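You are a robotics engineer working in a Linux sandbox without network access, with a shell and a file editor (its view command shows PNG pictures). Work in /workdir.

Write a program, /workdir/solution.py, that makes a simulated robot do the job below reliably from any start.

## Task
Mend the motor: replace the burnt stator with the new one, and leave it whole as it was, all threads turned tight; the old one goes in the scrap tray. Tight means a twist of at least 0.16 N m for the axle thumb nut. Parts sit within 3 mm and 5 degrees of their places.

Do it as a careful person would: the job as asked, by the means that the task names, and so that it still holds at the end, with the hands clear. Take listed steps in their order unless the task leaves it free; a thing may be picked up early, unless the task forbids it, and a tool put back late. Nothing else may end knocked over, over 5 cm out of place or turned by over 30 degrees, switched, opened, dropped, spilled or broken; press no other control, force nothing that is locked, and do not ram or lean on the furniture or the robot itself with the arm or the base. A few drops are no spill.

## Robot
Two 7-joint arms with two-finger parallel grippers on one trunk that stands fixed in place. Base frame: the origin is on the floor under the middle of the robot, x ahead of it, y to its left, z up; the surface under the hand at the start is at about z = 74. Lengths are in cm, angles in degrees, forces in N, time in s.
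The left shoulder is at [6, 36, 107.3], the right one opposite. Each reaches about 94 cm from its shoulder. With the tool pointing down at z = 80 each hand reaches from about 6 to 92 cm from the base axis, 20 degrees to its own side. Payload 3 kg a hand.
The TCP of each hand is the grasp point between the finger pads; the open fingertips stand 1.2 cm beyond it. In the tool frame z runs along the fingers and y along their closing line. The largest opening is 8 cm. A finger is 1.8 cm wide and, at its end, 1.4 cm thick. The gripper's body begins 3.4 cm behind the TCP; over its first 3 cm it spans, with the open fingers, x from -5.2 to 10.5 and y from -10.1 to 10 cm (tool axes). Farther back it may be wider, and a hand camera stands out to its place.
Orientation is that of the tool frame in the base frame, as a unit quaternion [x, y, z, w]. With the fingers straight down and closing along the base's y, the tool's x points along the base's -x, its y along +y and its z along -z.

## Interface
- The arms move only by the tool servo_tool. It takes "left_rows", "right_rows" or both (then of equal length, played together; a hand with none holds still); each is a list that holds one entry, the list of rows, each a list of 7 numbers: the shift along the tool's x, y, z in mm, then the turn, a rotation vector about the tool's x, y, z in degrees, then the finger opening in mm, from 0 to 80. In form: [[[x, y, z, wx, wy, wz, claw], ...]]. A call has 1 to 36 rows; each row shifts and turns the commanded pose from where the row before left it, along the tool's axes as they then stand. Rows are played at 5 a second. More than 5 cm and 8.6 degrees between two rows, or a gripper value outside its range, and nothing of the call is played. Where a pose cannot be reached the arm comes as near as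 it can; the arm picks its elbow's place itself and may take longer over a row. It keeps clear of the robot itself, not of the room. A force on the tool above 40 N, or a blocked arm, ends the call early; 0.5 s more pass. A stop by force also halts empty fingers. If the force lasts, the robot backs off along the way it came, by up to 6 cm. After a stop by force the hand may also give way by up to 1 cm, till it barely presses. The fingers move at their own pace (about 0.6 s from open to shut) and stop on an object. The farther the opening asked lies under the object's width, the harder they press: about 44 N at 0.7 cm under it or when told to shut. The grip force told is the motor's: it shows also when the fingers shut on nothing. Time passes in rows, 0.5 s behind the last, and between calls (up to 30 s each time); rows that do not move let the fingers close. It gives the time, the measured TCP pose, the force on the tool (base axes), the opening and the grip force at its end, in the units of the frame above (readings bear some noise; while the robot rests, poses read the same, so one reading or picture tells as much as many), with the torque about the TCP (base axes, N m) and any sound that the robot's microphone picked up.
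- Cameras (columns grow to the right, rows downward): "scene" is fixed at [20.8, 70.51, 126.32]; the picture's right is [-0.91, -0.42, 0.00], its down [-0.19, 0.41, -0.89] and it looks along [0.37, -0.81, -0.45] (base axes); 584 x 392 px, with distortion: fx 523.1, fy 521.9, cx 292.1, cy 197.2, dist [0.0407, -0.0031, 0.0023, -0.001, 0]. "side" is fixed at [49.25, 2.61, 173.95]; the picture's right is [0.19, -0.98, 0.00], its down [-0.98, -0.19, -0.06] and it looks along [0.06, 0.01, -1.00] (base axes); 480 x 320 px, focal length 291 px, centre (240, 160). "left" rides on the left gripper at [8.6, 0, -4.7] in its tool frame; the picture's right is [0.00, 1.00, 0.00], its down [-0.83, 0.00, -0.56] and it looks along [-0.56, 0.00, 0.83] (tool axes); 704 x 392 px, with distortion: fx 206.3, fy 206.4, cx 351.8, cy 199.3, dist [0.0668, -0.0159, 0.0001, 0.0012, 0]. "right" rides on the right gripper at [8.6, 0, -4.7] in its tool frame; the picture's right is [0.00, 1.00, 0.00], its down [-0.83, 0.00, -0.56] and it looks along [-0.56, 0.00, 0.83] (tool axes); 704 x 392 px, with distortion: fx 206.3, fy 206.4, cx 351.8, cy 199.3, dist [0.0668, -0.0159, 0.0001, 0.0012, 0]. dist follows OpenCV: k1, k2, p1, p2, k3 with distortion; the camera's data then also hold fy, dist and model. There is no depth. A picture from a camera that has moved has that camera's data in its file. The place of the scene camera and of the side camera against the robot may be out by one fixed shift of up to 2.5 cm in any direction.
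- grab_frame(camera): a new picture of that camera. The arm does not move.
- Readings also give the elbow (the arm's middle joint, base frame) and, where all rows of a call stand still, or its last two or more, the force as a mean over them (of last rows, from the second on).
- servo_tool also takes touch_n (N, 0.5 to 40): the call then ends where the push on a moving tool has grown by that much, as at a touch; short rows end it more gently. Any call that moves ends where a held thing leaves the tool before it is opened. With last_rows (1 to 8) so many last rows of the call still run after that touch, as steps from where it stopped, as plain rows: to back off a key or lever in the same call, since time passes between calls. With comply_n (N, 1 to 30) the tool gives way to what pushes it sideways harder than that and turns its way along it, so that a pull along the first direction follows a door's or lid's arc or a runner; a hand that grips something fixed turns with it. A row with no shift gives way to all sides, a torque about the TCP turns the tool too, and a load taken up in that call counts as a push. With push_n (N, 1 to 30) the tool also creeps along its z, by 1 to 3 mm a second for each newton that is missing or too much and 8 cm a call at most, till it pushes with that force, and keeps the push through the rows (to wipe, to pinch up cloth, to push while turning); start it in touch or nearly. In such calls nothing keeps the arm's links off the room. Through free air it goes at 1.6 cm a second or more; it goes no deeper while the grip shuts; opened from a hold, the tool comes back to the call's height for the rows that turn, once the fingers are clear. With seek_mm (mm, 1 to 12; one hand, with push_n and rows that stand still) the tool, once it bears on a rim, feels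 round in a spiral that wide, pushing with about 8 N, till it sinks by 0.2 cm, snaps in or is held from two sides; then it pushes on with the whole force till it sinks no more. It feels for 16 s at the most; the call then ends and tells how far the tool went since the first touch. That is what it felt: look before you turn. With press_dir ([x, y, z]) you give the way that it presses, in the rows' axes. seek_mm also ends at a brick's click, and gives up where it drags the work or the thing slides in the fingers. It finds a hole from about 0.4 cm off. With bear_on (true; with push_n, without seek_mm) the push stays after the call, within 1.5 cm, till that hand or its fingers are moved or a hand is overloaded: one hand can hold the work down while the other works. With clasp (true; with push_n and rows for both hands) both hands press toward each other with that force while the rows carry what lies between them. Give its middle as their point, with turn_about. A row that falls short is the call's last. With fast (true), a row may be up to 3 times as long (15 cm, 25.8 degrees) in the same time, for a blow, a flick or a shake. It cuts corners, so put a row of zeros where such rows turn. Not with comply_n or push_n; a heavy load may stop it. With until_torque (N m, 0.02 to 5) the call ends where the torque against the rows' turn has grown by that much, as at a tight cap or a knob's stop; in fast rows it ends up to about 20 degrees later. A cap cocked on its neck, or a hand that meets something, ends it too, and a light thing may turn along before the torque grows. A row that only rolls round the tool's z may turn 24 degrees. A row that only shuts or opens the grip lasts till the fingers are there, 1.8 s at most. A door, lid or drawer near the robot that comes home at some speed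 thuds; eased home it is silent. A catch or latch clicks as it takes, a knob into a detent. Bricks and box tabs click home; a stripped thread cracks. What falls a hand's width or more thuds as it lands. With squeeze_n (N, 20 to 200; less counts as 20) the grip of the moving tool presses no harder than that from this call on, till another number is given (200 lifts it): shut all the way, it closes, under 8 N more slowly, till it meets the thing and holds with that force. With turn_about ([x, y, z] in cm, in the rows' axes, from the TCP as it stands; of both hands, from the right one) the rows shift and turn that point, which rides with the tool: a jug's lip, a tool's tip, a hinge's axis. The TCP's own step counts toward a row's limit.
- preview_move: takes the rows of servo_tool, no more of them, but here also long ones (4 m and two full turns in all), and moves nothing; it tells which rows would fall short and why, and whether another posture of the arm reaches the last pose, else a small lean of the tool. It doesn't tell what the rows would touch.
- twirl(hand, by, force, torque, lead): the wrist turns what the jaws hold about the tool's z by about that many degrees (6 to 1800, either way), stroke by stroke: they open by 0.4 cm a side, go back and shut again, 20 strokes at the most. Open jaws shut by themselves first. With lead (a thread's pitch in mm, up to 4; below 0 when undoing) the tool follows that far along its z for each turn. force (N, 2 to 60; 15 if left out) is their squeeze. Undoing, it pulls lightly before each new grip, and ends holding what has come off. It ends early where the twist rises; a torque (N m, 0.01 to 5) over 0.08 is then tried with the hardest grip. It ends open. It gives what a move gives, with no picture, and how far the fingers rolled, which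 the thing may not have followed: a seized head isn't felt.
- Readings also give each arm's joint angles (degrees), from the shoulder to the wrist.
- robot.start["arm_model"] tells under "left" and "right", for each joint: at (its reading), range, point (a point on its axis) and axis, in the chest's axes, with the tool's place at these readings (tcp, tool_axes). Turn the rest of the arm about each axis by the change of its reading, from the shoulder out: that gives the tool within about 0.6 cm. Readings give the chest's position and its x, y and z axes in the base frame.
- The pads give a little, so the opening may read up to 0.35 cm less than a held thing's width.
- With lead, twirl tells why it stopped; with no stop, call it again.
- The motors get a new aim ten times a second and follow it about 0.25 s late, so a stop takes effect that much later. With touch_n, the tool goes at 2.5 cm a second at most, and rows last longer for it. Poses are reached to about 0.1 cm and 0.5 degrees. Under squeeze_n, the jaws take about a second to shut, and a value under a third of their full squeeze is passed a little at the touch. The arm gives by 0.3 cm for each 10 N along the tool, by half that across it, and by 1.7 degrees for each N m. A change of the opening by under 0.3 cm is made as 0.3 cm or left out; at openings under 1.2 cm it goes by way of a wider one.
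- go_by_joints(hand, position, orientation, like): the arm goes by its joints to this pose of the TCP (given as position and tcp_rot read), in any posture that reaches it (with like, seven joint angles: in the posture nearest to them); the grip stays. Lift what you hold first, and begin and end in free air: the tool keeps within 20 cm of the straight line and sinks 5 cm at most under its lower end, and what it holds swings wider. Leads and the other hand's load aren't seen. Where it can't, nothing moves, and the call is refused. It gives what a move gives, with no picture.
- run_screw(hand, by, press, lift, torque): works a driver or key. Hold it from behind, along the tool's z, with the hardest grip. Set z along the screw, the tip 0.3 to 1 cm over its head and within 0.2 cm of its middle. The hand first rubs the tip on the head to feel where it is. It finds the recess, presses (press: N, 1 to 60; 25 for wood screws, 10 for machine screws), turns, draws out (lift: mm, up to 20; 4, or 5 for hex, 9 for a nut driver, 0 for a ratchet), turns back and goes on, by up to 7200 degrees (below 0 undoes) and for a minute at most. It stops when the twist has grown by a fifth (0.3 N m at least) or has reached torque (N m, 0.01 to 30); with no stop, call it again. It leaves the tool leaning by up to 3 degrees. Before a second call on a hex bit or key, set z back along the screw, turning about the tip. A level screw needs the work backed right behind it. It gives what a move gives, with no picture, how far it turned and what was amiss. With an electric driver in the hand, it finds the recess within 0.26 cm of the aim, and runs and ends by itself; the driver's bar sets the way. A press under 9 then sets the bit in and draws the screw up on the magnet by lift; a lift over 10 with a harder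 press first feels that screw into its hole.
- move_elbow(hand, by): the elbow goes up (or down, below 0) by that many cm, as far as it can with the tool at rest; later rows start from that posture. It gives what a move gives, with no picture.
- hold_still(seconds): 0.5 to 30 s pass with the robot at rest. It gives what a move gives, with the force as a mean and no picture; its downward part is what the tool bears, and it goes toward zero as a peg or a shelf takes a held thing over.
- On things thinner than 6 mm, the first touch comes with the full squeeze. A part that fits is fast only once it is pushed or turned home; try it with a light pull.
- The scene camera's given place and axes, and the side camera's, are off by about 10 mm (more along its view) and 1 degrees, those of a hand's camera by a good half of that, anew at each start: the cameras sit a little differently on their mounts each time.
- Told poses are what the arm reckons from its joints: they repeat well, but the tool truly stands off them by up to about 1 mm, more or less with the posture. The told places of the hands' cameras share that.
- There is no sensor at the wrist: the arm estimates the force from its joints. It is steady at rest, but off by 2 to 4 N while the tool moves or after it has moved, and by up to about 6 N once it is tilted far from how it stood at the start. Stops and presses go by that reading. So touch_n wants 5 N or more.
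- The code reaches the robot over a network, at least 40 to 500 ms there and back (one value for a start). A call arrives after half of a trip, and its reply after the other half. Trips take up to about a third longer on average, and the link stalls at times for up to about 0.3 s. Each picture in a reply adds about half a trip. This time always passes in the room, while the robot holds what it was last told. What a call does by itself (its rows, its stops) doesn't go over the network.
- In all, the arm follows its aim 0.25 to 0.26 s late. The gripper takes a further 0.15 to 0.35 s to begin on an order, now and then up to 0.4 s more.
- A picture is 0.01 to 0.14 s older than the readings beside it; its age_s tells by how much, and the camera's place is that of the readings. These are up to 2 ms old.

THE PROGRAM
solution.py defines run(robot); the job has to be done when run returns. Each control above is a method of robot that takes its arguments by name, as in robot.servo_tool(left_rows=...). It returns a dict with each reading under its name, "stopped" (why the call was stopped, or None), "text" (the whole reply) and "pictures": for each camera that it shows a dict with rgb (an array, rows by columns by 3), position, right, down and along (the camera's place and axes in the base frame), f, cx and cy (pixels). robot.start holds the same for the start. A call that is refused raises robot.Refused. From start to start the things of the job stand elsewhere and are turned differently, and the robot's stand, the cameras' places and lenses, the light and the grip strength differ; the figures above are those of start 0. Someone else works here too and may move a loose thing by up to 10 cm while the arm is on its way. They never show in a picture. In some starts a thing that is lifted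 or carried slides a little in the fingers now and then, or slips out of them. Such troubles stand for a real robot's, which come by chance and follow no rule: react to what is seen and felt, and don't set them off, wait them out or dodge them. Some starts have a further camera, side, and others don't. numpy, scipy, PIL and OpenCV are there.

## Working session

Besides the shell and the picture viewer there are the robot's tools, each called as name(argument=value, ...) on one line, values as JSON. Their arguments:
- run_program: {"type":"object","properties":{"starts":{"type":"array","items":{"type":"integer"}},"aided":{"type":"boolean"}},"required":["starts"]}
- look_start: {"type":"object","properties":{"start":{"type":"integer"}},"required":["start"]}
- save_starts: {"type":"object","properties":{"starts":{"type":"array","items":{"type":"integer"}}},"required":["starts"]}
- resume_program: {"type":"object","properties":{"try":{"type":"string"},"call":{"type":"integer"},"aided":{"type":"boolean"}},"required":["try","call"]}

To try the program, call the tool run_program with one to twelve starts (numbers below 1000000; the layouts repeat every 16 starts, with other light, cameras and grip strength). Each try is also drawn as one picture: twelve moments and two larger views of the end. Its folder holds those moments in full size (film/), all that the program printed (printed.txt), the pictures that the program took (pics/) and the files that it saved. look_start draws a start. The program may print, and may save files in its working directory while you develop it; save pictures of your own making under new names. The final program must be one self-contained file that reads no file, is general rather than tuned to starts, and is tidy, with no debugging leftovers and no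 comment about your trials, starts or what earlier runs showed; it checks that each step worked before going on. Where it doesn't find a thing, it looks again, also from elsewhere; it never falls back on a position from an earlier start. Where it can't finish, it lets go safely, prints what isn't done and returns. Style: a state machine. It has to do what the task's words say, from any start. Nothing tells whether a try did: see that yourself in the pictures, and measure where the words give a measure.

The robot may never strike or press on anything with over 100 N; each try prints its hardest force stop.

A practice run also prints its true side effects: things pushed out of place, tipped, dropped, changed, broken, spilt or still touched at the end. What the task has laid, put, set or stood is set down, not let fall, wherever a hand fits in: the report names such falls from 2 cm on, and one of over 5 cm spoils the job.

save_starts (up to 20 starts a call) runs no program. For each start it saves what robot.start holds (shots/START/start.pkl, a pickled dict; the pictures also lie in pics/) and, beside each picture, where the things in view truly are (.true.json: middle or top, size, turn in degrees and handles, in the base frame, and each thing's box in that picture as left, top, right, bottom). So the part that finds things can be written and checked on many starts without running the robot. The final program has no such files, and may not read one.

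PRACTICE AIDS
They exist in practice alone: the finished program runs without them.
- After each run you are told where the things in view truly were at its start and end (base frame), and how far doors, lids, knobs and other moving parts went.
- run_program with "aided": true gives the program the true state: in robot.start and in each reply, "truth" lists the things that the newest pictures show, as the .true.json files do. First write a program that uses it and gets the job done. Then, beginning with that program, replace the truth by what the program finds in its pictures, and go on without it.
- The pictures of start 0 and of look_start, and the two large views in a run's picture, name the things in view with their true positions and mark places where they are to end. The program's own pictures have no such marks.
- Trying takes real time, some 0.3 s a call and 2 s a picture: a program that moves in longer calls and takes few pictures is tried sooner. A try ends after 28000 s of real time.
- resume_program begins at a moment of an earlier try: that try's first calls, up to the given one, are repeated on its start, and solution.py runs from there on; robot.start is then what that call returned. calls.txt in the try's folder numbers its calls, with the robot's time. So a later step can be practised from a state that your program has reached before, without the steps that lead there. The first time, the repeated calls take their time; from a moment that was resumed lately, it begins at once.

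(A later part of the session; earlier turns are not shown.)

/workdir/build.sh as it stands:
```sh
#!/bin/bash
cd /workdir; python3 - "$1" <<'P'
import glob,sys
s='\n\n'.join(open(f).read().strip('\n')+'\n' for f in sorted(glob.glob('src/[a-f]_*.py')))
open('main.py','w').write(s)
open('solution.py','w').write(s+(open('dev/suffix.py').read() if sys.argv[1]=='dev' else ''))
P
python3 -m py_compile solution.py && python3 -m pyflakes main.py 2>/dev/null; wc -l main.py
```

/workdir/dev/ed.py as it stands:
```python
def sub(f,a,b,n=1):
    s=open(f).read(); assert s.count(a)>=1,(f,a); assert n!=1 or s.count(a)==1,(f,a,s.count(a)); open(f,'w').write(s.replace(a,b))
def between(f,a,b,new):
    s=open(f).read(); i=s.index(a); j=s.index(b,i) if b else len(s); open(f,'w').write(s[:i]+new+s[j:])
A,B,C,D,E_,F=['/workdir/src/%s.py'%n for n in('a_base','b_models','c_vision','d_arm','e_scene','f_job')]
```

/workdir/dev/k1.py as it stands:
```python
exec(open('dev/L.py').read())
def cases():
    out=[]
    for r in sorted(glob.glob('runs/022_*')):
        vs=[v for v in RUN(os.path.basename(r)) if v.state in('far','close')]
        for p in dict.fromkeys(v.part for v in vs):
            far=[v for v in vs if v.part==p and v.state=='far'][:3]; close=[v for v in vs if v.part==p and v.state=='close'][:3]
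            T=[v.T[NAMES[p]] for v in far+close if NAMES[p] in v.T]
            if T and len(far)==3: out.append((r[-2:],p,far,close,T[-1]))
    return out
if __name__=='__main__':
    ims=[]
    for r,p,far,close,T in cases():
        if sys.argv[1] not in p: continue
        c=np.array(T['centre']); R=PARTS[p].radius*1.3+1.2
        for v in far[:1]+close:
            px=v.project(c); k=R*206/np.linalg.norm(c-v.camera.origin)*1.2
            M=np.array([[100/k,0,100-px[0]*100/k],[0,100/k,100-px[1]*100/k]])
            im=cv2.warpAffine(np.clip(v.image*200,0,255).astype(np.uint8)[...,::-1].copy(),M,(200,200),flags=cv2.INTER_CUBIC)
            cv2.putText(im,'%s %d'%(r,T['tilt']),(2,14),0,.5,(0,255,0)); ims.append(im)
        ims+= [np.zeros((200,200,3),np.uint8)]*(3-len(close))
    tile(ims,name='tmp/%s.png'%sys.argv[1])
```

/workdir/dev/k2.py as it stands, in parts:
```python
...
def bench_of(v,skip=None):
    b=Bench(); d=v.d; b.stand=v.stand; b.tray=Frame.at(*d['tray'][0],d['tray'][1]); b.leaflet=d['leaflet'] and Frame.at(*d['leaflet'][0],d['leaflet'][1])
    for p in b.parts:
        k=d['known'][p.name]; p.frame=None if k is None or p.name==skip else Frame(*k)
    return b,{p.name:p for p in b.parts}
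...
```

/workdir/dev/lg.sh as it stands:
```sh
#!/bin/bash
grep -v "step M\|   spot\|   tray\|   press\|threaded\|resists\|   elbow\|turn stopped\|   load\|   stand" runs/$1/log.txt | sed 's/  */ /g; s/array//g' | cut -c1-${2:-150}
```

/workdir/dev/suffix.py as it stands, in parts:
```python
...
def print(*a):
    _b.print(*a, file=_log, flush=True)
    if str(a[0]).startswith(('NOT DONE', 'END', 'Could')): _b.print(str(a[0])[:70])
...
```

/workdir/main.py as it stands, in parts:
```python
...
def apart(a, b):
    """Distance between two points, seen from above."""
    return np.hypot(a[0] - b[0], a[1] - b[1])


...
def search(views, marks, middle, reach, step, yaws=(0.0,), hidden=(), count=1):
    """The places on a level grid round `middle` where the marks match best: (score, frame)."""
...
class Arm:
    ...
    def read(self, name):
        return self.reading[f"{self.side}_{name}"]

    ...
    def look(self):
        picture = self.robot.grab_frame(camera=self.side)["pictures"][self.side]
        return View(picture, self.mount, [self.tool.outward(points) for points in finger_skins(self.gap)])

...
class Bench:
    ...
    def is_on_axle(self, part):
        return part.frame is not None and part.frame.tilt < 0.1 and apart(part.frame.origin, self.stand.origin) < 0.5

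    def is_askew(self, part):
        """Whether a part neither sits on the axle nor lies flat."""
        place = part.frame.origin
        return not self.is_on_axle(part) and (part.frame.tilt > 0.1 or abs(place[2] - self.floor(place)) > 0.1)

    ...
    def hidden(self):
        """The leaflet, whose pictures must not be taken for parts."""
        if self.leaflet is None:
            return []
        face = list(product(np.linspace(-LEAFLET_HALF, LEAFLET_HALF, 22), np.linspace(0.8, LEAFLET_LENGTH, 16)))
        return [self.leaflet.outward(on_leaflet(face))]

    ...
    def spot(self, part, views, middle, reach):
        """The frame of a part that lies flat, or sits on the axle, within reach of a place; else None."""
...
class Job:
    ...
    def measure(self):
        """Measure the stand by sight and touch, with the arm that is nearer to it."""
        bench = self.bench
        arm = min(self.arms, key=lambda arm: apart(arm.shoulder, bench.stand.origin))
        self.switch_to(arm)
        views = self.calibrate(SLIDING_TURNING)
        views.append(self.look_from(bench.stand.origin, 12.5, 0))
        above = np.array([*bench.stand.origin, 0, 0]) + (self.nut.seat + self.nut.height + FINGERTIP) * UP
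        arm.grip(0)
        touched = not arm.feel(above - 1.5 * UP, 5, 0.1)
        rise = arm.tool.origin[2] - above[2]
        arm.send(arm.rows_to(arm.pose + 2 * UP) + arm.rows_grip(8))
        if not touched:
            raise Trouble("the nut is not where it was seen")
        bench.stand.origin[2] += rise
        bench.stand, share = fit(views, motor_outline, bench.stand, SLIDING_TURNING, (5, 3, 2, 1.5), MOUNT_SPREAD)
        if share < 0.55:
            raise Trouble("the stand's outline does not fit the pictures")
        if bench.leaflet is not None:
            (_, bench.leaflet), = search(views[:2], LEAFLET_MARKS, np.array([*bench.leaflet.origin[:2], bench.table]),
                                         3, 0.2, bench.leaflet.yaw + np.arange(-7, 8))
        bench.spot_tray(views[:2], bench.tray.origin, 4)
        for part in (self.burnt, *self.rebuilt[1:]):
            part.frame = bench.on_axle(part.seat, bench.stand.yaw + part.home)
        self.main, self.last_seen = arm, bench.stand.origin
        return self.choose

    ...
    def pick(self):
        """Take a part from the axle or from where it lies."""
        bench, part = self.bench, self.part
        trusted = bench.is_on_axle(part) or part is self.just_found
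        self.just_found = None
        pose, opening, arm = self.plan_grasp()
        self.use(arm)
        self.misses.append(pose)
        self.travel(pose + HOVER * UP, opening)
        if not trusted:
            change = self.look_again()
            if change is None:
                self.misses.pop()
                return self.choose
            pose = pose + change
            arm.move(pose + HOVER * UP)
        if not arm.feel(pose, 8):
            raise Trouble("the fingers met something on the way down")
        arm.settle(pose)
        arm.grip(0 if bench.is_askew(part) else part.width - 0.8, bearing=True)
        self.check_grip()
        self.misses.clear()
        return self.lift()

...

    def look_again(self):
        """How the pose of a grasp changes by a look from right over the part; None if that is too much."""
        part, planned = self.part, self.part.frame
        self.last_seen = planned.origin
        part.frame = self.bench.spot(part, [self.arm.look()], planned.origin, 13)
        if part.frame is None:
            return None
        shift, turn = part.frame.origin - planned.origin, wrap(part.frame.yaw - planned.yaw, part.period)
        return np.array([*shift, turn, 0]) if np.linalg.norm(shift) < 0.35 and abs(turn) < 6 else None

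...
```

```bash
cd /workdir; bash dev/lg.sh 024_start10 170 | head -120
```

```text
[0 t0] survey 
[4 t3] measure 
[21 t38] find new stator
 identify v056 new stator at [ 66.18 -18.06 75.28] -> [ 66.2 -18.08 73.98] y74.0 t0 T ([66.3, -18.0], 74.0, 164.0, 0)
[56 t101] unscrew thumb nut
[110 t216] park thumb nut
 parking [63.49 19.94 75.36 0. 0.06] 4.52
[118 t230] pick collar
 grasp [75.48 3.94 82.38 22.42 0. ] 3.62 left
[124 t240] park collar
 parking [ 75.48 21.94 75.38 -30. -0.11] 3.62
[132 t254] pick bell
 grasp [75.48 3.94 80.38 14.92 0. ] 7.6 left
 [139] ['heard: pop']
[139 t267] park bell
 parking [ 55.49 -12.06 75.68 0. -0.13] 7.6
[147 t281] pick burnt stator
 grasp [75.48 3.94 80.18 -0.08 0. ] 6.6 left
[156 t296] scrap burnt stator
[167 t312] pick new stator
 grasp [ 66.2 -18.08 75.47 -15.99 -6. ] 6.6 left
[176 t327] park new stator
 parking [ 65.52 -12.06 75.46 0. -6.26] 6.6
[183 t338] pick new stator
 grasp [ 65.46 -12.05 75.38 -60.29 0. ] 6.6 left
TOSS new stator stand
Setback in 'pick' (new stator): tossed
[196 t360] recover new stator
[197 t361] find new stator
 identify v207 new stator at [67.12 7.03 76.08] -> [67.19 7.47 76.78] y-100.4 t152 T ([67.0, 7.2], 74.0, -86.0, 151)
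[207 t377] pick new stator
Setback in 'pick' (new stator): no hand has room to take it
[207 t377] recover new stator
[208 t388] find new stator
 identify v218 new stator at [67.19 7.47 77.28] -> [67.22 7.43 76.72] y-64.4 t152 T ([67.0, 7.2], 74.0, -86.0, 151)
[218 t405] pick new stator
Setback in 'pick' (new stator): no hand has room to take it
[218 t405] recover new stator
[219 t417] find new stator
 identify v229 new stator at [67.22 7.13 76.08] -> [67.2 7.45 76.78] y-58.0 t152 T ([67.0, 7.2], 74.0, -86.0, 151)
[229 t434] pick new stator
Setback in 'pick' (new stator): no hand has room to take it
[229 t434] recover new stator
[230 t445] find new stator
 identify v240 new stator at [67.2 7.15 76.08] -> [67.21 7.47 76.76] y177.1 t152 T ([67.0, 7.2], 74.0, -86.0, 151)
[240 t462] pick new stator
Setback in 'pick' (new stator): no hand has room to take it
[240 t462] recover new stator
[241 t473] find new stator
 identify v251 new stator at [67.21 7.77 77.28] -> [67.21 7.47 76.76] y-103.8 t152 T ([67.0, 7.2], 74.0, -86.0, 151)
[251 t490] pick new stator
Setback in 'pick' (new stator): no hand has room to take it
[251 t490] recover new stator
[252 t501] find new stator
 identify v262 new stator at [67.21 7.17 76.08] -> [67.19 7.47 76.78] y171.1 t152 T ([67.0, 7.2], 74.0, -86.0, 151)
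[262 t518] pick new stator
Setback in 'pick' (new stator): no hand has room to take it
[262 t518] recover new stator
[263 t529] find new stator
 identify v273 new stator at [67.19 7.77 77.28] -> [67.19 7.48 76.76] y-62.6 t151 T ([67.0, 7.2], 74.0, -86.0, 151)
[273 t546] pick new stator
Setback in 'pick' (new stator): no hand has room to take it
[273 t546] recover new stator
[274 t557] find new stator
 identify v284 new stator at [67.19 7.18 76.08] -> [67.21 7.48 76.73] y167.5 t152 T ([67.0, 7.2], 74.0, -86.0, 151)
[284 t574] pick new stator
Setback in 'pick' (new stator): no hand has room to take it
[284 t574] recover new stator
[285 t585] find new stator
 identify v295 new stator at [67.21 7.48 76.88] -> [67.22 7.47 76.75] y-117.9 t151 T ([67.0, 7.2], 74.0, -86.0, 151)
[295 t602] pick new stator
Setback in 'pick' (new stator): no hand has room to take it
[295 t602] recover new stator
[296 t612] find new stator
 identify v306 new stator at [67.22 7.17 76.08] -> [67.2 7.48 76.8 ] y-46.3 t152 T ([67.0, 7.2], 74.0, -86.0, 151)
[306 t629] pick new stator
Setback in 'pick' (new stator): no hand has room to take it
[306 t629] recover new stator
[307 t641] find new stator
 identify v317 new stator at [66.9 7.18 76.48] -> [67.2 7.45 76.77] y178.0 t151 T ([67.0, 7.2], 74.0, -86.0, 151)
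[317 t658] pick new stator
Setback in 'pick' (new stator): no hand has room to take it
[317 t658] recover new stator
[318 t669] find new stator
 identify v328 new stator at [67.2 7.15 76.08] -> [67.19 7.48 76.78] y-12.6 t152 T ([67.0, 7.2], 74.0, -86.0, 151)
[328 t686] pick new stator
Setback in 'pick' (new stator): no hand has room to take it
[328 t686] recover new stator
[329 t697] find new stator
 identify v339 new stator at [66.89 7.18 76.48] -> [67.22 7.47 76.75] y57.8 t152 T ([67.0, 7.2], 74.0, -86.0, 151)
[339 t714] pick new stator
Setback in 'pick' (new stator): no hand has room to take it
[339 t714] recover new stator
[340 t725] find new stator
 identify v350 new stator at [67.22 7.17 76.08] -> [67.21 7.47 76.72] y173.0 t152 T ([67.0, 7.2], 74.0, -86.0, 151)
[350 t743] pick new stator
Setback in 'pick' (new stator): no hand has room to take it
[350 t743] recover new stator
[351 t755] find new stator
 identify v361 new stator at [67.21 7.17 76.08] -> [67.21 7.48 76.76] y-115.0 t152 T ([67.0, 7.2], 74.0, -86.0, 151)
[361 t772] pick new stator
Setback in 'pick' (new stator): no hand has room to take it
[361 t772] recover new stator
[362 t782] find new stator
 identify v372 new stator at [66.91 7.18 76.48] -> [67.19 7.48 76.77] y120.9 t151 T ([67.0, 7.2], 74.0, -86.0, 151)
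[372 t799] pick new stator
Setback in 'pick' (new stator): no hand has room to take it
[372 t799] recover new stator
[373 t809] find new stator
 identify v383 new stator at [67.19 7.48 76.88] -> [67.19 7.46 76.74] y162.6 t152 T ([67.0, 7.2], 74.0, -86.0, 151)
[383 t826] pick new stator
Setback in 'pick' (new stator): no hand has room to take it
[383 t826] recover new stator
[384 t836] find new stator
 identify v394 new stator at [67.19 7.16 76.08] -> [67.2 7.46 76.8 ] y-59.1 t152 T ([67.0, 7.2], 74.0, -86.0, 151)
[394 t854] pick new stator
Setback in 'pick' (new stator): no hand has room to take it
[394 t854] recover new stator
[395 t864] find new stator
 identify v405 new stator at [67.2 7.16 76.08] -> [67.21 7.47 76.75] y58.0 t152 T ([67.0, 7.2], 74.0, -86.0, 151)
```

View /workdir/runs/024_start10/film.png

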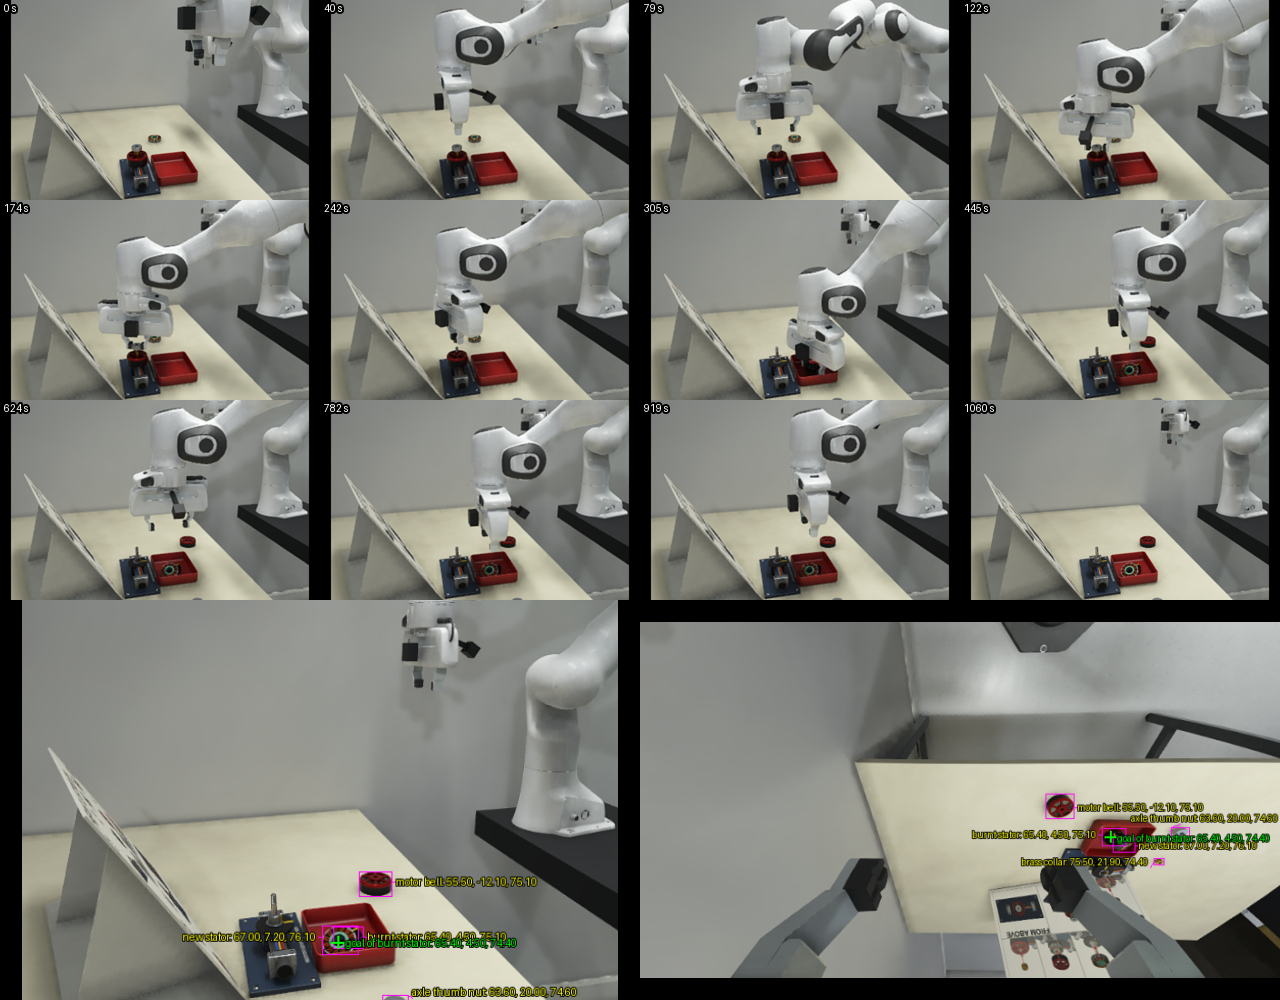

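```bash
cd /workdir; for s in 8 21 31; do echo == $s; bash dev/lg.sh 024_start$s 130 | grep -v "parking\|   grasp\|^ grasp" | sed 's/ T (.*, \([0-9]*\))$/ T\1/' | head -70; done
```

```text
== 8
[0 t0] survey 
[4 t4] measure 
[21 t47] find new stator
 identify v032 new stator at [83.63 -2.88 75.69] -> [83.79 -2.78 73.99] y176.4 t0 T0
[32 t67] unscrew thumb nut
TOSS thumb nut flip
Setback in 'unscrew' (thumb nut): row 1 steps farther than a row can; nothing moved
[88 t199] recover thumb nut
[89 t201] park thumb nut
[96 t216] pick collar
[102 t229] park collar
[110 t244] pick bell
 [117] ['heard: pop']
TOSS bell stand
Setback in 'pick' (bell): tossed
[121 t266] recover bell
[122 t267] find bell
 identify v132 bell at [74.32 -0.86 81.29] -> [74.97 -0.83 79.59] y-149.6 t33 T34
[132 t283] pick bell
[138 t301] park bell
[145 t316] pick burnt stator
TOSS burnt stator flip
Setback in 'pick' (burnt stator): row 1 steps farther than a row can; nothing moved
[163 t367] recover burnt stator
[164 t369] park burnt stator
[171 t382] pick burnt stator
 [181] stopped in row 8 (left hand): the held thing left the tool; the commanded pose is now the measured one 
Setback in 'pick' (burnt stator): it slipped from the fingers
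[181 t400] recover burnt stator
[182 t403] find burnt stator
 identify v191 burnt stator at [47.78 -8.84 74.89] -> [47.73 -9.05 73.99] y0.1 t0 T0
[191 t418] pick burnt stator
[196 t430] scrap burnt stator
[198 t437] scrap burnt stator
[208 t458] pick new stator
TOSS new stator stand
Setback in 'pick' (new stator): tossed
[223 t499] recover new stator
[224 t500] find new stator
 identify v233 new stator at [75.66 -0.26 80.49] -> [75.52 -1.05 79.64] y59.1 t20 T20
[233 t515] pick new stator
[240 t532] park new stator
[248 t549] pick new stator
[259 t571] fit_on new stator
[271 t594] pick bell
[279 t610] fit_on bell
 [287] ['heard: snap']
[291 t636] pick collar
TOSS collar stand
Setback in 'pick' (collar): tossed
[307 t669] recover collar
[308 t670] find collar
 identify v317 collar at [73.75 -1.09 81.29] -> [74.1 -1.25 81.18] y-177.4 t70 T67
[317 t684] pick collar
 [323] stopped in row 4 (right hand): the held thing left the tool; the commanded pose is now the measured one 
Setback in 'pick' (collar): it slipped from the fingers
[323 t697] recover collar
[324 t699] find collar
 identify v333 collar at [74. -1.19 81.69] -> [74.23 -1.33 80.99] y135.3 t30 T25
[333 t714] pick collar
[342 t732] park collar
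[349 t746] pick collar
[360 t765] fit_on collar
 [361] stopped in row 12 (right hand): the held thing left the tool; the commanded pose is now the measured one 
Setback in 'fit_on' (collar): it slipped from the fingers
[361 t768] recover collar
[362 t770] find collar
 identify v372 collar at [66.31 -7.92 74.49] -> [66.29 -7.89 73.99] y0.1 t0 T0
[372 t787] pick collar
Setback in 'pick' (collar): it is not between the fingers
== 21
[0 t0] survey 
[4 t3] measure 
[21 t38] find new stator
 identify v038 new stator at [ 55.27 -14.53 75.72] -> [ 55.6 -14.81 74.02] y-79.5 t0 T0
[38 t66] unscrew thumb nut
[93 t170] park thumb nut
[100 t184] pick collar
[106 t194] park collar
[114 t208] pick bell
 [120] ['heard: pop']
TOSS bell stand
Setback in 'pick' (bell): tossed
[124 t225] recover bell
[125 t226] find bell
 identify v147 bell at [69.02 18.47 74.92] -> None T0
 identify v152 bell at [68.72 16.67 77.72] -> None T0
 identify v159 bell at [75.32 18.17 76.92] -> None T0
 identify v169 bell at [67.77 14.57 79.32] -> None T0
 identify v173 bell at [72.27 14.57 79.32] -> None T0
 identify v180 bell at [73.47 15.77 78.12] -> None T0
 identify v190 bell at [64.57 16.37 78.12] -> None T0
 identify v195 bell at [66.07 17.57 76.92] -> None T0
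 identify v220 bell at [62.07 26.97 74.92] -> [63. 26.73 74.02] y33.1 t0 T0
[220 t418] pick burnt stator
TOSS burnt stator stand
Setback in 'pick' (burnt stator): tossed
[232 t443] recover burnt stator
[233 t444] find burnt stator
 identify v243 burnt stator at [57.11 -3.72 74.92] -> [56.92 -3.76 74.02] y-0.0 t0 T180
[243 t461] pick burnt stator
Setback in 'pick' (burnt stator): it is not between the fingers
[251 t476] recover burnt stator
[252 t478] find burnt stator
 identify v262 burnt stator at [56.02 4.34 74.92] -> [56.01 4.51 74.02] y-0.0 t0 T180
[262 t495] pick burnt stator
[268 t509] scrap burnt stator
[270 t513] scrap burnt stator
[280 t529] pick new stator
TOSS new stator stand
Setback in 'pick' (new stator): tossed
[299 t564] recover new stator
[300 t565] find new stator
 identify v310 new stator at [61.71 -0.01 74.92] -> [61.66 -0.23 75.42] y-0.2 t180 T180
[310 t578] pick new stator
[317 t594] park new stator
[323 t608] find new stator
 identify v345 new stator at [ 62.47 -19.03 75.32] -> [ 63.6 -18.71 76.49] y-90.5 t90 T90
[345 t644] pick new stator
[354 t664] park new stator
[360 t678] find new stator
 identify v373 new stator at [ 62.34 -19.01 75.32] -> [ 62.43 -19.04 74.02] y-50.6 t0 T0
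[373 t700] pick new stator
[382 t717] fit_on new stator
[393 t733] pick bell
[403 t756] park bell
[410 t767] pick bell
[421 t792] fit_on bell
[432 t811] pick collar
[440 t824] fit_on collar
[452 t840] pick thumb nut
[455 t844] pick thumb nut
[465 t858] fit_on thumb nut
[470 t866] start_thread thumb nut
[474 t873] screw_down thumb nut
 [515] ['heard: snap']
 [529] stopped in row 5 (right hand): the torque grew by the amount asked; the commanded pose is now the measured one 
[537 t984] inspect thumb nut
The motor is mended: new stator in, nut tight, burnt stator in the tray.
END calls 542 t 996 cpu 62
== 31
[0 t0] survey 
[4 t3] measure 
[21 t37] find new stator
 identify v038 new stator at [ 72.35 -11.84 82.18] -> None T0
 identify v052 new stator at [ 70.45 -36.54 75.38] -> [ 70.44 -36.38 74.08] y11.3 t0 T0
[52 t84] unscrew thumb nut
TOSS thumb nut stand
Setback in 'unscrew' (thumb nut): tossed
[110 t198] recover thumb nut
[111 t199] find thumb nut
 identify v121 thumb nut at [75.24 -4.72 78.58] -> None T0
 identify v129 thumb nut at [ 75.24 -15.22 78.58] -> None T0
 identify v134 thumb nut at [74.94 -6.52 80.18] -> None T0
 identify v145 thumb nut at [78.25 -3.14 75.38] -> None T0
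 identify v152 thumb nut at [ 73.45 -14.54 80.98] -> None T0
 identify v164 thumb nut at [ 73.25 -15.44 78.98] -> None T0
 identify v170 thumb nut at [72.95 -4.04 76.58] -> None T0
 identify v176 thumb nut at [ 73.25 -10.64 76.58] -> None T0
 identify v190 thumb nut at [ 77.95 -32.94 74.98] -> [ 77.89 -32.89 74.08] y-0.0 t0 T0
[190 t315] pick collar
[199 t332] park collar
[207 t345] pick bell
 [213] ['heard: pop']
[213 t356] park bell
[221 t369] pick burnt stator
TOSS burnt stator flip
Setback in 'pick' (burnt stator): tossed
[236 t398] recover burnt stator
[237 t399] find burnt stator
 identify v246 burnt stator at [59.47 -3.62 74.58] -> [59.35 -3.96 74.08] y-0.0 t0 T180
[246 t412] pick burnt stator
[263 t452] scrap burnt stator
[265 t456] scrap burnt stator
[275 t471] pick new stator
[287 t495] fit_on new stator
 [288] stopped in row 16 (right hand): the held thing left the tool; the commanded pose is now the measured one 
Setback in 'fit_on' (new stator): it slipped from the fingers
[288 t499] recover new stator
[289 t501] find new stator
 identify v303 new stator at [ 73.42 -22.25 75.78] -> [ 73.38 -22.08 74.55] y105.8 t11 T11
[303 t521] pick new stator
[310 t536] park new stator
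 [312] stopped in row 5 (right hand): the held thing left the tool; the commanded pose is now the measured one 
Setback in 'park' (new stator): it slipped from the fingers
[312 t541] recover new stator
[313 t543] park new stator
Setback in 'park' (new stator): it is not between the fingers
[314 t544] recover new stator
[315 t546] find new stator
 identify v328 new stator at [ 67.36 -32.94 75.38] -> [ 67.54 -32.83 74.08] y24.3 t0 T0
[328 t567] pick new stator
[334 t582] fit_on new stator
[343 t597] pick bell
TOSS bell stand
Setback in 'pick' (bell): tossed
[359 t624] recover bell
[360 t625] find bell
 identify v369 bell at [ 75.94 -11.03 83.78] -> [ 76.01 -10.68 81.47] y175.3 t22 T23
[369 t635] pick bell
[378 t652] park bell
[385 t664] pick bell
[392 t674] fit_on bell
 [402] ['heard: snap']
[406 t699] pick collar
TOSS collar stand
Setback in 'pick' (collar): tossed
[420 t720] recover collar
[421 t721] find collar
 identify v431 collar at [ 64.75 -11.03 74.58] -> [ 64.68 -11.04 74.08] y-0.0 t0 T0
[431 t736] pick collar
```

```bash
cd /workdir; grep -A22 "\[421 " runs/024_start21/log.txt | cut -c1-220; echo; grep -A12 "\[372 t787" runs/024_start8/log.txt | cut -c1-200; grep -h "press 24" runs/024*/log.txt | cut -c1-150; grep -h -c snap runs/024*/log.txt
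```

```text
[421 t792] fit_on bell
   load v424 True [-0.03  0.    1.73] -> [-0.05 -0.02  1.73] turn -0.6 [70.49 -1.02 84.33] y30.7 t0 T ([70.5, -1.0], 84.3, 151.0, 0) stand d [ 0.02 -0.01] 0.86 yaw -15 gap 5.71
   press 24 [0.0, -0.5, 1.0] [70.52 -0.99 80.37] under 4.62 []
   spot v432 bell [70.45 -0.98 78.84] y27.5 t0 T ([70.5, -1.0], 78.8, 150.0, 0)
[432 t811] pick collar
   grasp [54.52  9.   75.42  0.11  0.  ] 3.62 right
   spot v435 collar [54.52  9.03 74.02] y-22.4 t0 T ([54.5, 9.0], 74.0, -112.0, 0)
[440 t824] fit_on collar
   load v443 True [-0.02  0.    1.42] -> [-0.05 -0.01  1.42] turn 0.0 [70.46 -1.07 84.33] y-0.0 t0 T ([70.4, -1.1], 84.3, -90.0, 0) stand d [0.04 0.01] 0.79 yaw 23 gap 1.61
   spot v452 collar [70.47 -1.03 81.02] y-0.0 t0 T ([70.5, -1.0], 81.1, -90.0, 0)
[452 t840] pick thumb nut
   grasp [56.48 -1.05 75.42 -0.4   0.  ] 4.52 right
   spot v455 thumb nut [47.41  4.86 74.02] y-112.9 t0 T ([47.4, 4.8], 74.0, -96.0, 0)
[455 t844] pick thumb nut
   grasp [47.41  4.86 75.42 -0.4   0.  ] 4.52 right
   spot v457 thumb nut [47.44  4.84 74.02] y-112.9 t0 T ([47.4, 4.8], 74.0, -96.0, 0)
[465 t858] fit_on thumb nut
   load v468 True [0.  0.  1.4] -> [-0.08  0.02  1.4 ] turn 0.0 [70.37 -0.98 84.36] y12.0 t0 T ([70.4, -1.0], 84.4, 29.0, 0) stand d [0.01 0.01] 0.77 yaw 124 gap 2.69
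[470 t866] start_thread thumb nut
   threaded True h 8.55
[474 t873] screw_down thumb nut
      [515]  ['heard: snap']
     step M 0.09 gap 2.54 F 24

[372 t787] pick collar
   grasp [66.29 -7.89 75.39 22.57  0.  ] 3.62 right
Setback in 'pick' (collar): it is not between the fingers
[378 t802] recover collar
[379 t804] find collar
   spot v389 collar [58.17 -7.99 73.99] y0.1 t0 T ([58.1, -7.9], 74.0, 7.0, 0)
   identify v389 collar at [58.19 -8.19 74.89] -> [58.17 -7.99 73.99] y0.1 t0 T ([58.1, -7.9], 74.0, 7.0, 0)
[389 t823] pick collar
   grasp [ 58.17  -7.99  75.39 -22.43   0.  ] 3.62 right
[395 t839] fit_on collar
   elbow right 9 [ 22.41 -16.49 127.7 ] -> [22.41, -16.49, 127.7]
   load v398 True [-0.01  0.    1.4 ] -> [-0.12  0.01  1.66] turn 0.0 [75.69 -1.11 84.05] y-0.0 t0 T ([75.6, -1.0], 84.1, 0.0, 1) stand d [ 0.04 -0.  ] 0.80 yaw -22 gap 1.59
   spot v403 collar [75.53 -1.08 80.99] y-0.0 t0 T ([75.5, -1.0], 81.0, 0.0, 0)
   press 24 [-3.2, -0.6, 0.6] [ 80.56 -10.95  80.53] under 4.72 []
   press 24 [0.5, -0.7, 2.1] [ 65.38 -11.02  80.42] under 4.71 []
   press 24 [0.0, -0.5, 1.0] [70.52 -0.99 80.37] under 4.62 []
   press 24 [-4.5, 1.3, 3.9] [ 75.54 -11.    80.38] under 4.66 []
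   press 24 [0.7, -1.2, 1.5] [ 65.49 -11.02  80.4 ] under 4.66 []
   press 24 [-3.0, 0.4, 2.5] [75.47 -5.98 80.21] under 4.62 []
   press 24 [6.2, 0.4, -0.9] [75.56 -1.06 80.22] under 4.51 []
0
1
1
1
1
1
1
1
```

```bash
cd /workdir; python3 - <<'E'
exec(open('dev/ed.py').read())
sub(B,'push=24','push=26')
sub(F,'''        trusted = bench.is_on_axle(part) or part is self.just_found
        self.just_found = None
''','''        just_found, self.just_found = part is self.just_found, None
''')
sub(F,'''        if not trusted:
            change = self.look_again()
''','''        if not bench.is_on_axle(part) and not bench.is_askew(part):
            change = self.look_again(just_found)
''')
sub(F,'''    def look_again(self):''','''    def look_again(self, just_found):''')
sub(F,'''        part.frame = self.bench.spot(part, [self.arm.look()], planned.origin, 13)
''','''        part.frame = self.bench.spot(part, [self.arm.look()], planned.origin, 13) or (planned if just_found else None)
''')
sub(F,'''        self.main, self.last_seen = arm, bench.stand.origin
''','''        (_, new), = search(views[:3], self.rebuilt[0].marks, bench.stand.origin, 40, 0.3, hidden=bench.hidden())
        self.main, self.last_seen = arm, new.origin
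''')
E
./build.sh dev; cat > dev/m8.py <<'E'
exec(open('dev/k2.py').read().split(chr(10)+"if __name__")[0])
for r in sorted(glob.glob('runs/018*')+glob.glob('runs/02[234]*')):
    fs=sorted(glob.glob(r+'/v*.pkl'),key=lambda f:int(f.split('/v')[-1][:-4]))[:9]; vs=[RV(f) for f in fs]
    later=[v for v in vs if v.state=='find'][0]; side=later.d['side']
    side=[v for v in vs if v.state=='measure'][0].d['side']
    m=[v for v in vs if v.state in('survey','measure') and v.d['side']==side]
    mount=[v for v in vs+[RV(f) for f in sorted(glob.glob(r+'/v0*.pkl'))[9:14]] if v.state not in('survey','measure') and v.d['side']==side]
    if not mount or 'leaflet' not in later.d: continue
    for v in m: v.mount=mount[0].mount
    later.d.setdefault('known',{p:None for p in PARTS}); b,P=bench_of(later)
    T=[v.T['new stator']['centre'] for v in vs if 'new stator' in v.T][0]; out=[]
    for sel in (m[:2],m[:3],m):
        t=time.time(); (s,f),=search(sel,P['new stator'].marks,b.stand.origin,40,0.3,hidden=b.hidden()); out.append('%.2f d%.1f (%.1fs)'%(s,apart(f.origin,T),time.time()-t))
    print(r[5:],len(m),*out)
E
OMP_NUM_THREADS=1 python3 dev/m8.py
```

```text
1597 main.py
022_start16 5 0.46 d0.3 (0.0s) 0.78 d0.3 (0.0s) 0.73 d0.3 (0.1s)
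022_start17 5 0.45 d0.1 (0.0s) 0.76 d0.1 (0.0s) 0.80 d0.1 (0.1s)
022_start19 5 0.69 d0.1 (0.0s) 0.72 d0.1 (0.0s) 0.75 d0.1 (0.1s)
022_start21 5 0.49 d0.1 (0.0s) 0.75 d0.1 (0.0s) 0.53 d0.1 (0.1s)
022_start23 5 0.65 d0.1 (0.0s) 0.72 d0.1 (0.0s) 0.77 d0.1 (0.1s)
022_start30 5 0.72 d0.2 (0.0s) 0.77 d0.2 (0.0s) 0.81 d0.2 (0.1s)
022_start31 5 0.57 d0.1 (0.0s) 0.57 d0.1 (0.0s) 0.43 d0.3 (0.1s)
022_start33 5 0.57 d0.1 (0.0s) 0.77 d0.1 (0.0s) 0.81 d0.1 (0.1s)
022_start34 5 0.76 d0.1 (0.0s) 0.81 d0.1 (0.0s) 0.84 d0.1 (0.1s)
022_start35 5 0.67 d0.1 (0.0s) 0.68 d0.1 (0.0s) 0.72 d0.1 (0.1s)
022_start36 5 0.75 d0.2 (0.0s) 0.75 d0.2 (0.0s) 0.80 d0.2 (0.1s)
022_start41 5 0.71 d0.1 (0.0s) 0.75 d0.1 (0.0s) 0.74 d0.2 (0.1s)
023_start16 5 0.49 d0.3 (0.0s) 0.81 d0.3 (0.0s) 0.78 d0.3 (0.1s)
023_start19 5 0.67 d0.3 (0.0s) 0.70 d0.1 (0.0s) 0.73 d0.1 (0.1s)
023_start23 5 0.64 d0.1 (0.0s) 0.71 d0.1 (0.0s) 0.77 d0.1 (0.1s)
023_start30 5 0.71 d0.2 (0.0s) 0.77 d0.2 (0.0s) 0.81 d0.2 (0.1s)
023_start34 5 0.75 d0.1 (0.0s) 0.80 d0.1 (0.0s) 0.84 d0.1 (0.1s)
023_start36 5 0.72 d0.2 (0.0s) 0.72 d0.2 (0.0s) 0.76 d0.2 (0.1s)
024_start10 5 0.69 d0.1 (0.0s) 0.69 d0.1 (0.0s) 0.67 d0.3 (0.1s)
024_start12 5 0.30 d0.2 (0.0s) 0.57 d0.2 (0.0s) 0.38 d0.2 (0.1s)
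024_start19 5 0.71 d0.1 (0.0s) 0.74 d0.1 (0.0s) 0.78 d0.1 (0.1s)
024_start21 5 0.50 d0.1 (0.0s) 0.76 d0.1 (0.0s) 0.55 d0.1 (0.1s)
024_start31 5 0.58 d0.1 (0.0s) 0.58 d0.1 (0.0s) 0.42 d0.3 (0.1s)
024_start36 5 0.72 d0.2 (0.0s) 0.73 d0.2 (0.0s) 0.77 d0.2 (0.1s)
024_start6 5 0.59 d0.2 (0.0s) 0.64 d0.2 (0.0s) 0.71 d0.2 (0.1s)
024_start8 5 0.47 d0.2 (0.0s) 0.56 d0.2 (0.0s) 0.53 d0.2 (0.1s)
```

run_program(starts=[100,101,102,103,104,105,106,107,108,109,110,111], aided=true)

```text
start 100: the program ran to its end; ended at 516 s after 298 calls; force stops 0; side effects: none; picture: runs/025_start100/film.png
truly, at the start (base frame, cm): new stator middle [62.0, 1.8, 74.7], turned 91.0 degrees; brass collar middle [65.5, -11.0, 81.5], turned -90.0 degrees; motor bell middle [65.5, -11.0, 79.9], turned -90.0 degrees; axle thumb nut middle [65.5, -11.0, 82.6], turned -90.0 degrees; burnt stator middle [65.5, -11.0, 79.5], turned -90.0 degrees; scrap tray top [67.0, 13.0, 74.4], turned -90.0 degrees; scrap tray middle [67.0, 13.0, 75.5], turned -90.0 degrees; leaflet middle [84.2, -21.7, 87.3], turned -88.0 degrees
truly, at the end (base frame, cm): new stator middle [65.5, -11.0, 79.5], turned -90.0 degrees; brass collar middle [65.5, -11.0, 81.5], turned -90.0 degrees; motor bell middle [65.5, -11.0, 79.9], turned -91.0 degrees; axle thumb nut middle [65.5, -11.0, 82.6], turned -82.0 degrees; burnt stator middle [67.2, 12.8, 75.1], turned -61.0 degrees; scrap tray top [67.0, 13.0, 74.4], turned -90.0 degrees
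END calls 298 t 516 cpu 14

start 101: the program ran to its end; ended at 550 s after 298 calls; force stops 0; side effects: none; picture: runs/025_start101/film.png
truly, at the start (base frame, cm): new stator middle [55.6, -14.8, 74.7], turned 10.0 degrees; brass collar middle [70.5, -1.0, 81.5], turned -90.0 degrees; motor bell middle [70.5, -1.0, 79.9], turned -90.0 degrees; axle thumb nut middle [70.5, -1.0, 82.6], turned -90.0 degrees; burnt stator middle [70.5, -1.0, 79.5], turned -90.0 degrees; scrap tray top [72.0, 23.0, 74.4], turned -90.0 degrees; scrap tray middle [72.0, 23.0, 75.5], turned -90.0 degrees
truly, at the end (base frame, cm): new stator middle [70.5, -1.0, 79.5], turned -90.0 degrees; brass collar middle [70.5, -1.0, 81.5], turned -90.0 degrees; motor bell middle [70.5, -1.0, 79.9], turned -91.0 degrees; axle thumb nut middle [70.5, -1.0, 82.6], turned -79.0 degrees; burnt stator middle [72.2, 22.8, 75.1], turned -60.0 degrees; scrap tray top [72.0, 23.0, 74.4], turned -90.0 degrees
END calls 298 t 550 cpu 12

start 102: the program ran to its end; ended at 577 s after 323 calls; force stops 0; side effects: none; picture: runs/025_start102/film.png
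truly, at the start (base frame, cm): new stator middle [86.0, -23.6, 74.7], turned 30.0 degrees; brass collar middle [75.5, -6.0, 81.5], turned -90.0 degrees; motor bell middle [75.5, -6.0, 79.9], turned -90.0 degrees; axle thumb nut middle [75.5, -6.0, 82.6], turned -90.0 degrees; burnt stator middle [75.5, -6.0, 79.5], turned -90.0 degrees; scrap tray top [77.0, 18.0, 74.4], turned -90.0 degrees; scrap tray middle [77.0, 18.0, 75.5], turned -90.0 degrees
truly, at the end (base frame, cm): new stator middle [75.5, -6.0, 79.5], turned -92.0 degrees; motor bell middle [75.5, -6.0, 79.9], turned -89.0 degrees; axle thumb nut middle [75.5, -6.0, 82.6], turned -80.0 degrees; burnt stator middle [77.1, 18.0, 75.1], turned -120.0 degrees; scrap tray top [77.0, 18.0, 74.4], turned -90.0 degrees
END calls 323 t 577 cpu 15

start 103: the program ran to its end; ended at 674 s after 310 calls; force stops 0; side effects: none; picture: runs/025_start103/film.png
truly, at the start (base frame, cm): new stator middle [65.2, -14.4, 74.7], turned -60.0 degrees; brass collar middle [75.5, -1.0, 81.5], turned -90.0 degrees; motor bell middle [75.5, -1.0, 79.9], turned -90.0 degrees; axle thumb nut middle [75.5, -1.0, 82.6], turned -90.0 degrees; burnt stator middle [75.5, -1.0, 79.5], turned -90.0 degrees; scrap tray top [77.0, 23.0, 74.4], turned -90.0 degrees; scrap tray middle [77.0, 23.0, 75.5], turned -90.0 degrees
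truly, at the end (base frame, cm): new stator middle [75.5, -1.0, 79.5], turned -90.0 degrees; brass collar middle [75.5, -1.0, 81.5], turned -90.0 degrees; motor bell middle [75.5, -1.0, 79.9], turned -92.0 degrees; axle thumb nut middle [75.5, -1.0, 82.6], turned -80.0 degrees; burnt stator middle [77.6, 22.2, 75.1], turned -120.0 degrees; scrap tray top [77.0, 23.0, 74.4], turned -90.0 degrees
END calls 310 t 674 cpu 12

start 104: the program ran to its end; ended at 601 s after 330 calls; force stops 0; side effects: none; picture: runs/025_start104/film.png
truly, at the start (base frame, cm): new stator middle [83.8, -2.7, 74.7], turned -94.0 degrees; brass collar middle [75.5, -1.0, 81.5], turned -90.0 degrees; motor bell middle [75.5, -1.0, 79.9], turned -90.0 degrees; axle thumb nut middle [75.5, -1.0, 82.6], turned -90.0 degrees; burnt stator middle [75.5, -1.0, 79.5], turned -90.0 degrees; scrap tray top [77.0, 23.0, 74.4], turned -90.0 degrees; scrap tray middle [77.0, 23.0, 75.5], turned -90.0 degrees
truly, at the end (base frame, cm): new stator middle [75.5, -1.0, 79.5], turned -91.0 degrees; brass collar middle [75.5, -1.0, 81.5], turned -90.0 degrees; motor bell middle [75.5, -1.0, 79.9], turned -92.0 degrees; axle thumb nut middle [75.5, -1.0, 82.6], turned -79.0 degrees; burnt stator middle [77.5, 22.9, 75.1], turned -60.0 degrees; scrap tray top [77.0, 23.0, 74.4], turned -90.0 degrees
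END calls 330 t 600 cpu 13

start 105: the program ran to its end; ended at 501 s after 272 calls; force stops 0; side effects: none; picture: runs/025_start105/film.png
truly, at the start (base frame, cm): new stator middle [58.4, -15.4, 74.7], turned 78.0 degrees; brass collar middle [50.5, -11.0, 81.5], turned -90.0 degrees; motor bell middle [50.5, -11.0, 79.9], turned -90.0 degrees; axle thumb nut middle [50.5, -11.0, 82.6], turned -90.0 degrees; burnt stator middle [50.5, -11.0, 79.5], turned -90.0 degrees; scrap tray top [52.0, 13.0, 74.4], turned -90.0 degrees; scrap tray middle [52.0, 13.0, 75.5], turned -90.0 degrees
truly, at the end (base frame, cm): new stator middle [50.5, -11.0, 79.5], turned -90.0 degrees; brass collar middle [50.5, -11.0, 81.5], turned -90.0 degrees; motor bell middle [50.5, -11.0, 79.9], turned -91.0 degrees; axle thumb nut middle [50.5, -11.0, 82.6], turned -32.0 degrees; burnt stator middle [52.3, 12.9, 75.1], turned -61.0 degrees; scrap tray top [52.0, 13.0, 74.4], turned -90.0 degrees; scrap tray middle [52.0, 13.0, 75.5], turned -90.0 degrees
END calls 272 t 501 cpu 10

start 106: the program ran to its end; ended at 519 s after 244 calls; force stops 0; side effects: none; picture: runs/025_start106/film.png
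truly, at the start (base frame, cm): new stator middle [66.3, -18.0, 74.7], turned 164.0 degrees; brass collar middle [75.5, 4.0, 81.5], turned -90.0 degrees; motor bell middle [75.5, 4.0, 79.9], turned -90.0 degrees; axle thumb nut middle [75.5, 4.0, 82.6], turned -90.0 degrees; burnt stator middle [75.5, 4.0, 79.5], turned -90.0 degrees; scrap tray top [65.4, 4.5, 74.4], turned 89.0 degrees; scrap tray middle [65.4, 4.5, 75.5], turned 89.0 degrees
truly, at the end (base frame, cm): new stator middle [66.3, -18.0, 74.7], turned 164.0 degrees; brass collar middle [75.5, 4.0, 81.5], turned -90.0 degrees; motor bell middle [75.5, 4.0, 79.9], turned -90.0 degrees; axle thumb nut middle [75.5, 4.0, 82.6], turned -90.0 degrees; burnt stator middle [75.5, 4.0, 79.5], turned -90.0 degrees; scrap tray top [65.4, 4.5, 74.4], turned 89.0 degrees
NOT DONE:
END calls 244 t 519 cpu 23

start 107: the program ran to its end; ended at 605 s after 328 calls; force stops 1, the hardest at 40 N; side effects: none; picture: runs/025_start107/film.png
truly, at the start (base frame, cm): new stator middle [69.6, -23.2, 74.7], turned -4.0 degrees; brass collar middle [75.5, -6.0, 81.5], turned -90.0 degrees; motor bell middle [75.5, -6.0, 79.9], turned -90.0 degrees; axle thumb nut middle [75.5, -6.0, 82.6], turned -90.0 degrees; burnt stator middle [75.5, -6.0, 79.5], turned -90.0 degrees; scrap tray top [77.0, 18.0, 74.4], turned -90.0 degrees; scrap tray middle [77.0, 18.0, 75.5], turned -90.0 degrees
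truly, at the end (base frame, cm): new stator middle [75.5, -6.0, 79.5], turned -90.0 degrees; brass collar middle [75.5, -6.0, 81.5], turned -90.0 degrees; motor bell middle [75.5, -6.0, 79.9], turned -88.0 degrees; axle thumb nut middle [75.5, -6.0, 82.6], turned -81.0 degrees; burnt stator middle [77.6, 17.9, 75.1], turned -60.0 degrees; scrap tray top [77.0, 18.0, 74.4], turned -90.0 degrees
END calls 328 t 604 cpu 14

start 108: the program ran to its end; ended at 725 s after 397 calls; force stops 0; side effects: none; picture: runs/025_start108/film.png
truly, at the start (base frame, cm): new stator middle [62.4, -28.9, 74.7], turned -126.0 degrees; brass collar middle [80.5, -11.0, 81.5], turned -90.0 degrees; motor bell middle [80.5, -11.0, 79.9], turned -90.0 degrees; axle thumb nut middle [80.5, -11.0, 82.6], turned -90.0 degrees; burnt stator middle [80.5, -11.0, 79.5], turned -90.0 degrees; scrap tray top [82.0, 13.0, 74.4], turned -90.0 degrees; scrap tray middle [82.0, 13.0, 75.5], turned -90.0 degrees
truly, at the end (base frame, cm): new stator middle [80.5, -11.0, 79.5], turned -90.0 degrees; brass collar middle [80.5, -11.1, 81.5], turned -90.0 degrees; motor bell middle [80.5, -11.0, 79.9], turned -91.0 degrees; axle thumb nut middle [80.5, -11.0, 82.6], turned 5.0 degrees; burnt stator middle [80.5, 13.0, 75.1], turned 161.0 degrees; scrap tray top [82.0, 13.0, 74.4], turned -90.0 degrees
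END calls 397 t 725 cpu 23

start 109: the program ran to its end; ended at 633 s after 327 calls; force stops 0; side effects: none; picture: runs/025_start109/film.png
truly, at the start (base frame, cm): new stator middle [81.1, -25.2, 74.7], turned -98.0 degrees; brass collar middle [75.5, -6.0, 81.5], turned -90.0 degrees; motor bell middle [75.5, -6.0, 79.9], turned -90.0 degrees; axle thumb nut middle [75.5, -6.0, 82.6], turned -90.0 degrees; burnt stator middle [75.5, -6.0, 79.5], turned -90.0 degrees; scrap tray top [77.0, 18.0, 74.4], turned -90.0 degrees
truly, at the end (base frame, cm): new stator middle [75.5, -6.0, 79.5], turned -91.0 degrees; brass collar middle [75.5, -6.0, 81.5], turned -90.0 degrees; motor bell middle [75.5, -6.0, 79.9], turned -89.0 degrees; axle thumb nut middle [75.5, -6.0, 82.6], turned -81.0 degrees; burnt stator middle [77.5, 18.0, 75.1], turned -120.0 degrees; scrap tray top [77.0, 18.0, 74.4], turned -90.0 degrees
END calls 327 t 633 cpu 14

start 110: the program ran to its end; ended at 561 s after 316 calls; force stops 0; side effects: none; picture: runs/025_start110/film.png
truly, at the start (base frame, cm): new stator middle [68.3, -17.2, 74.7], turned 171.0 degrees; brass collar middle [75.5, -11.0, 81.5], turned -90.0 degrees; motor bell middle [75.5, -11.0, 79.9], turned -90.0 degrees; axle thumb nut middle [75.5, -11.0, 82.6], turned -90.0 degrees; burnt stator middle [75.5, -11.0, 79.5], turned -90.0 degrees; scrap tray top [77.0, 13.0, 74.4], turned -90.0 degrees; scrap tray middle [77.0, 13.0, 75.5], turned -90.0 degrees
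truly, at the end (base frame, cm): new stator middle [75.5, -11.0, 79.5], turned -90.0 degrees; brass collar middle [75.5, -11.0, 81.5], turned -90.0 degrees; motor bell middle [75.5, -11.0, 79.9], turned -89.0 degrees; axle thumb nut middle [75.5, -11.0, 82.6], turned -83.0 degrees; burnt stator middle [77.1, 12.9, 75.1], turned -120.0 degrees; scrap tray top [77.0, 13.0, 74.4], turned -90.0 degrees
END calls 316 t 561 cpu 13

start 111: the program ran to its end; ended at 577 s after 308 calls; force stops 0; side effects: none; picture: runs/025_start111/film.png
truly, at the start (base frame, cm): new stator middle [70.4, -36.4, 74.7], turned 102.0 degrees; brass collar middle [75.5, -11.0, 81.5], turned -90.0 degrees; motor bell middle [75.5, -11.0, 79.9], turned -90.0 degrees; axle thumb nut middle [75.5, -11.0, 82.6], turned -90.0 degrees; burnt stator middle [75.5, -11.0, 79.5], turned -90.0 degrees; scrap tray top [77.0, 13.0, 74.4], turned -90.0 degrees; scrap tray middle [77.0, 13.0, 75.5], turned -90.0 degrees
truly, at the end (base frame, cm): new stator middle [75.5, -11.0, 79.5], turned -90.0 degrees; brass collar middle [75.5, -11.0, 81.5], turned -90.0 degrees; motor bell middle [75.5, -11.0, 79.9], turned -91.0 degrees; axle thumb nut middle [75.5, -11.0, 82.6], turned -83.0 degrees; burnt stator middle [77.6, 13.0, 75.1], turned -120.0 degrees; scrap tray top [77.0, 13.0, 74.4], turned -90.0 degrees
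END calls 308 t 577 cpu 14
```

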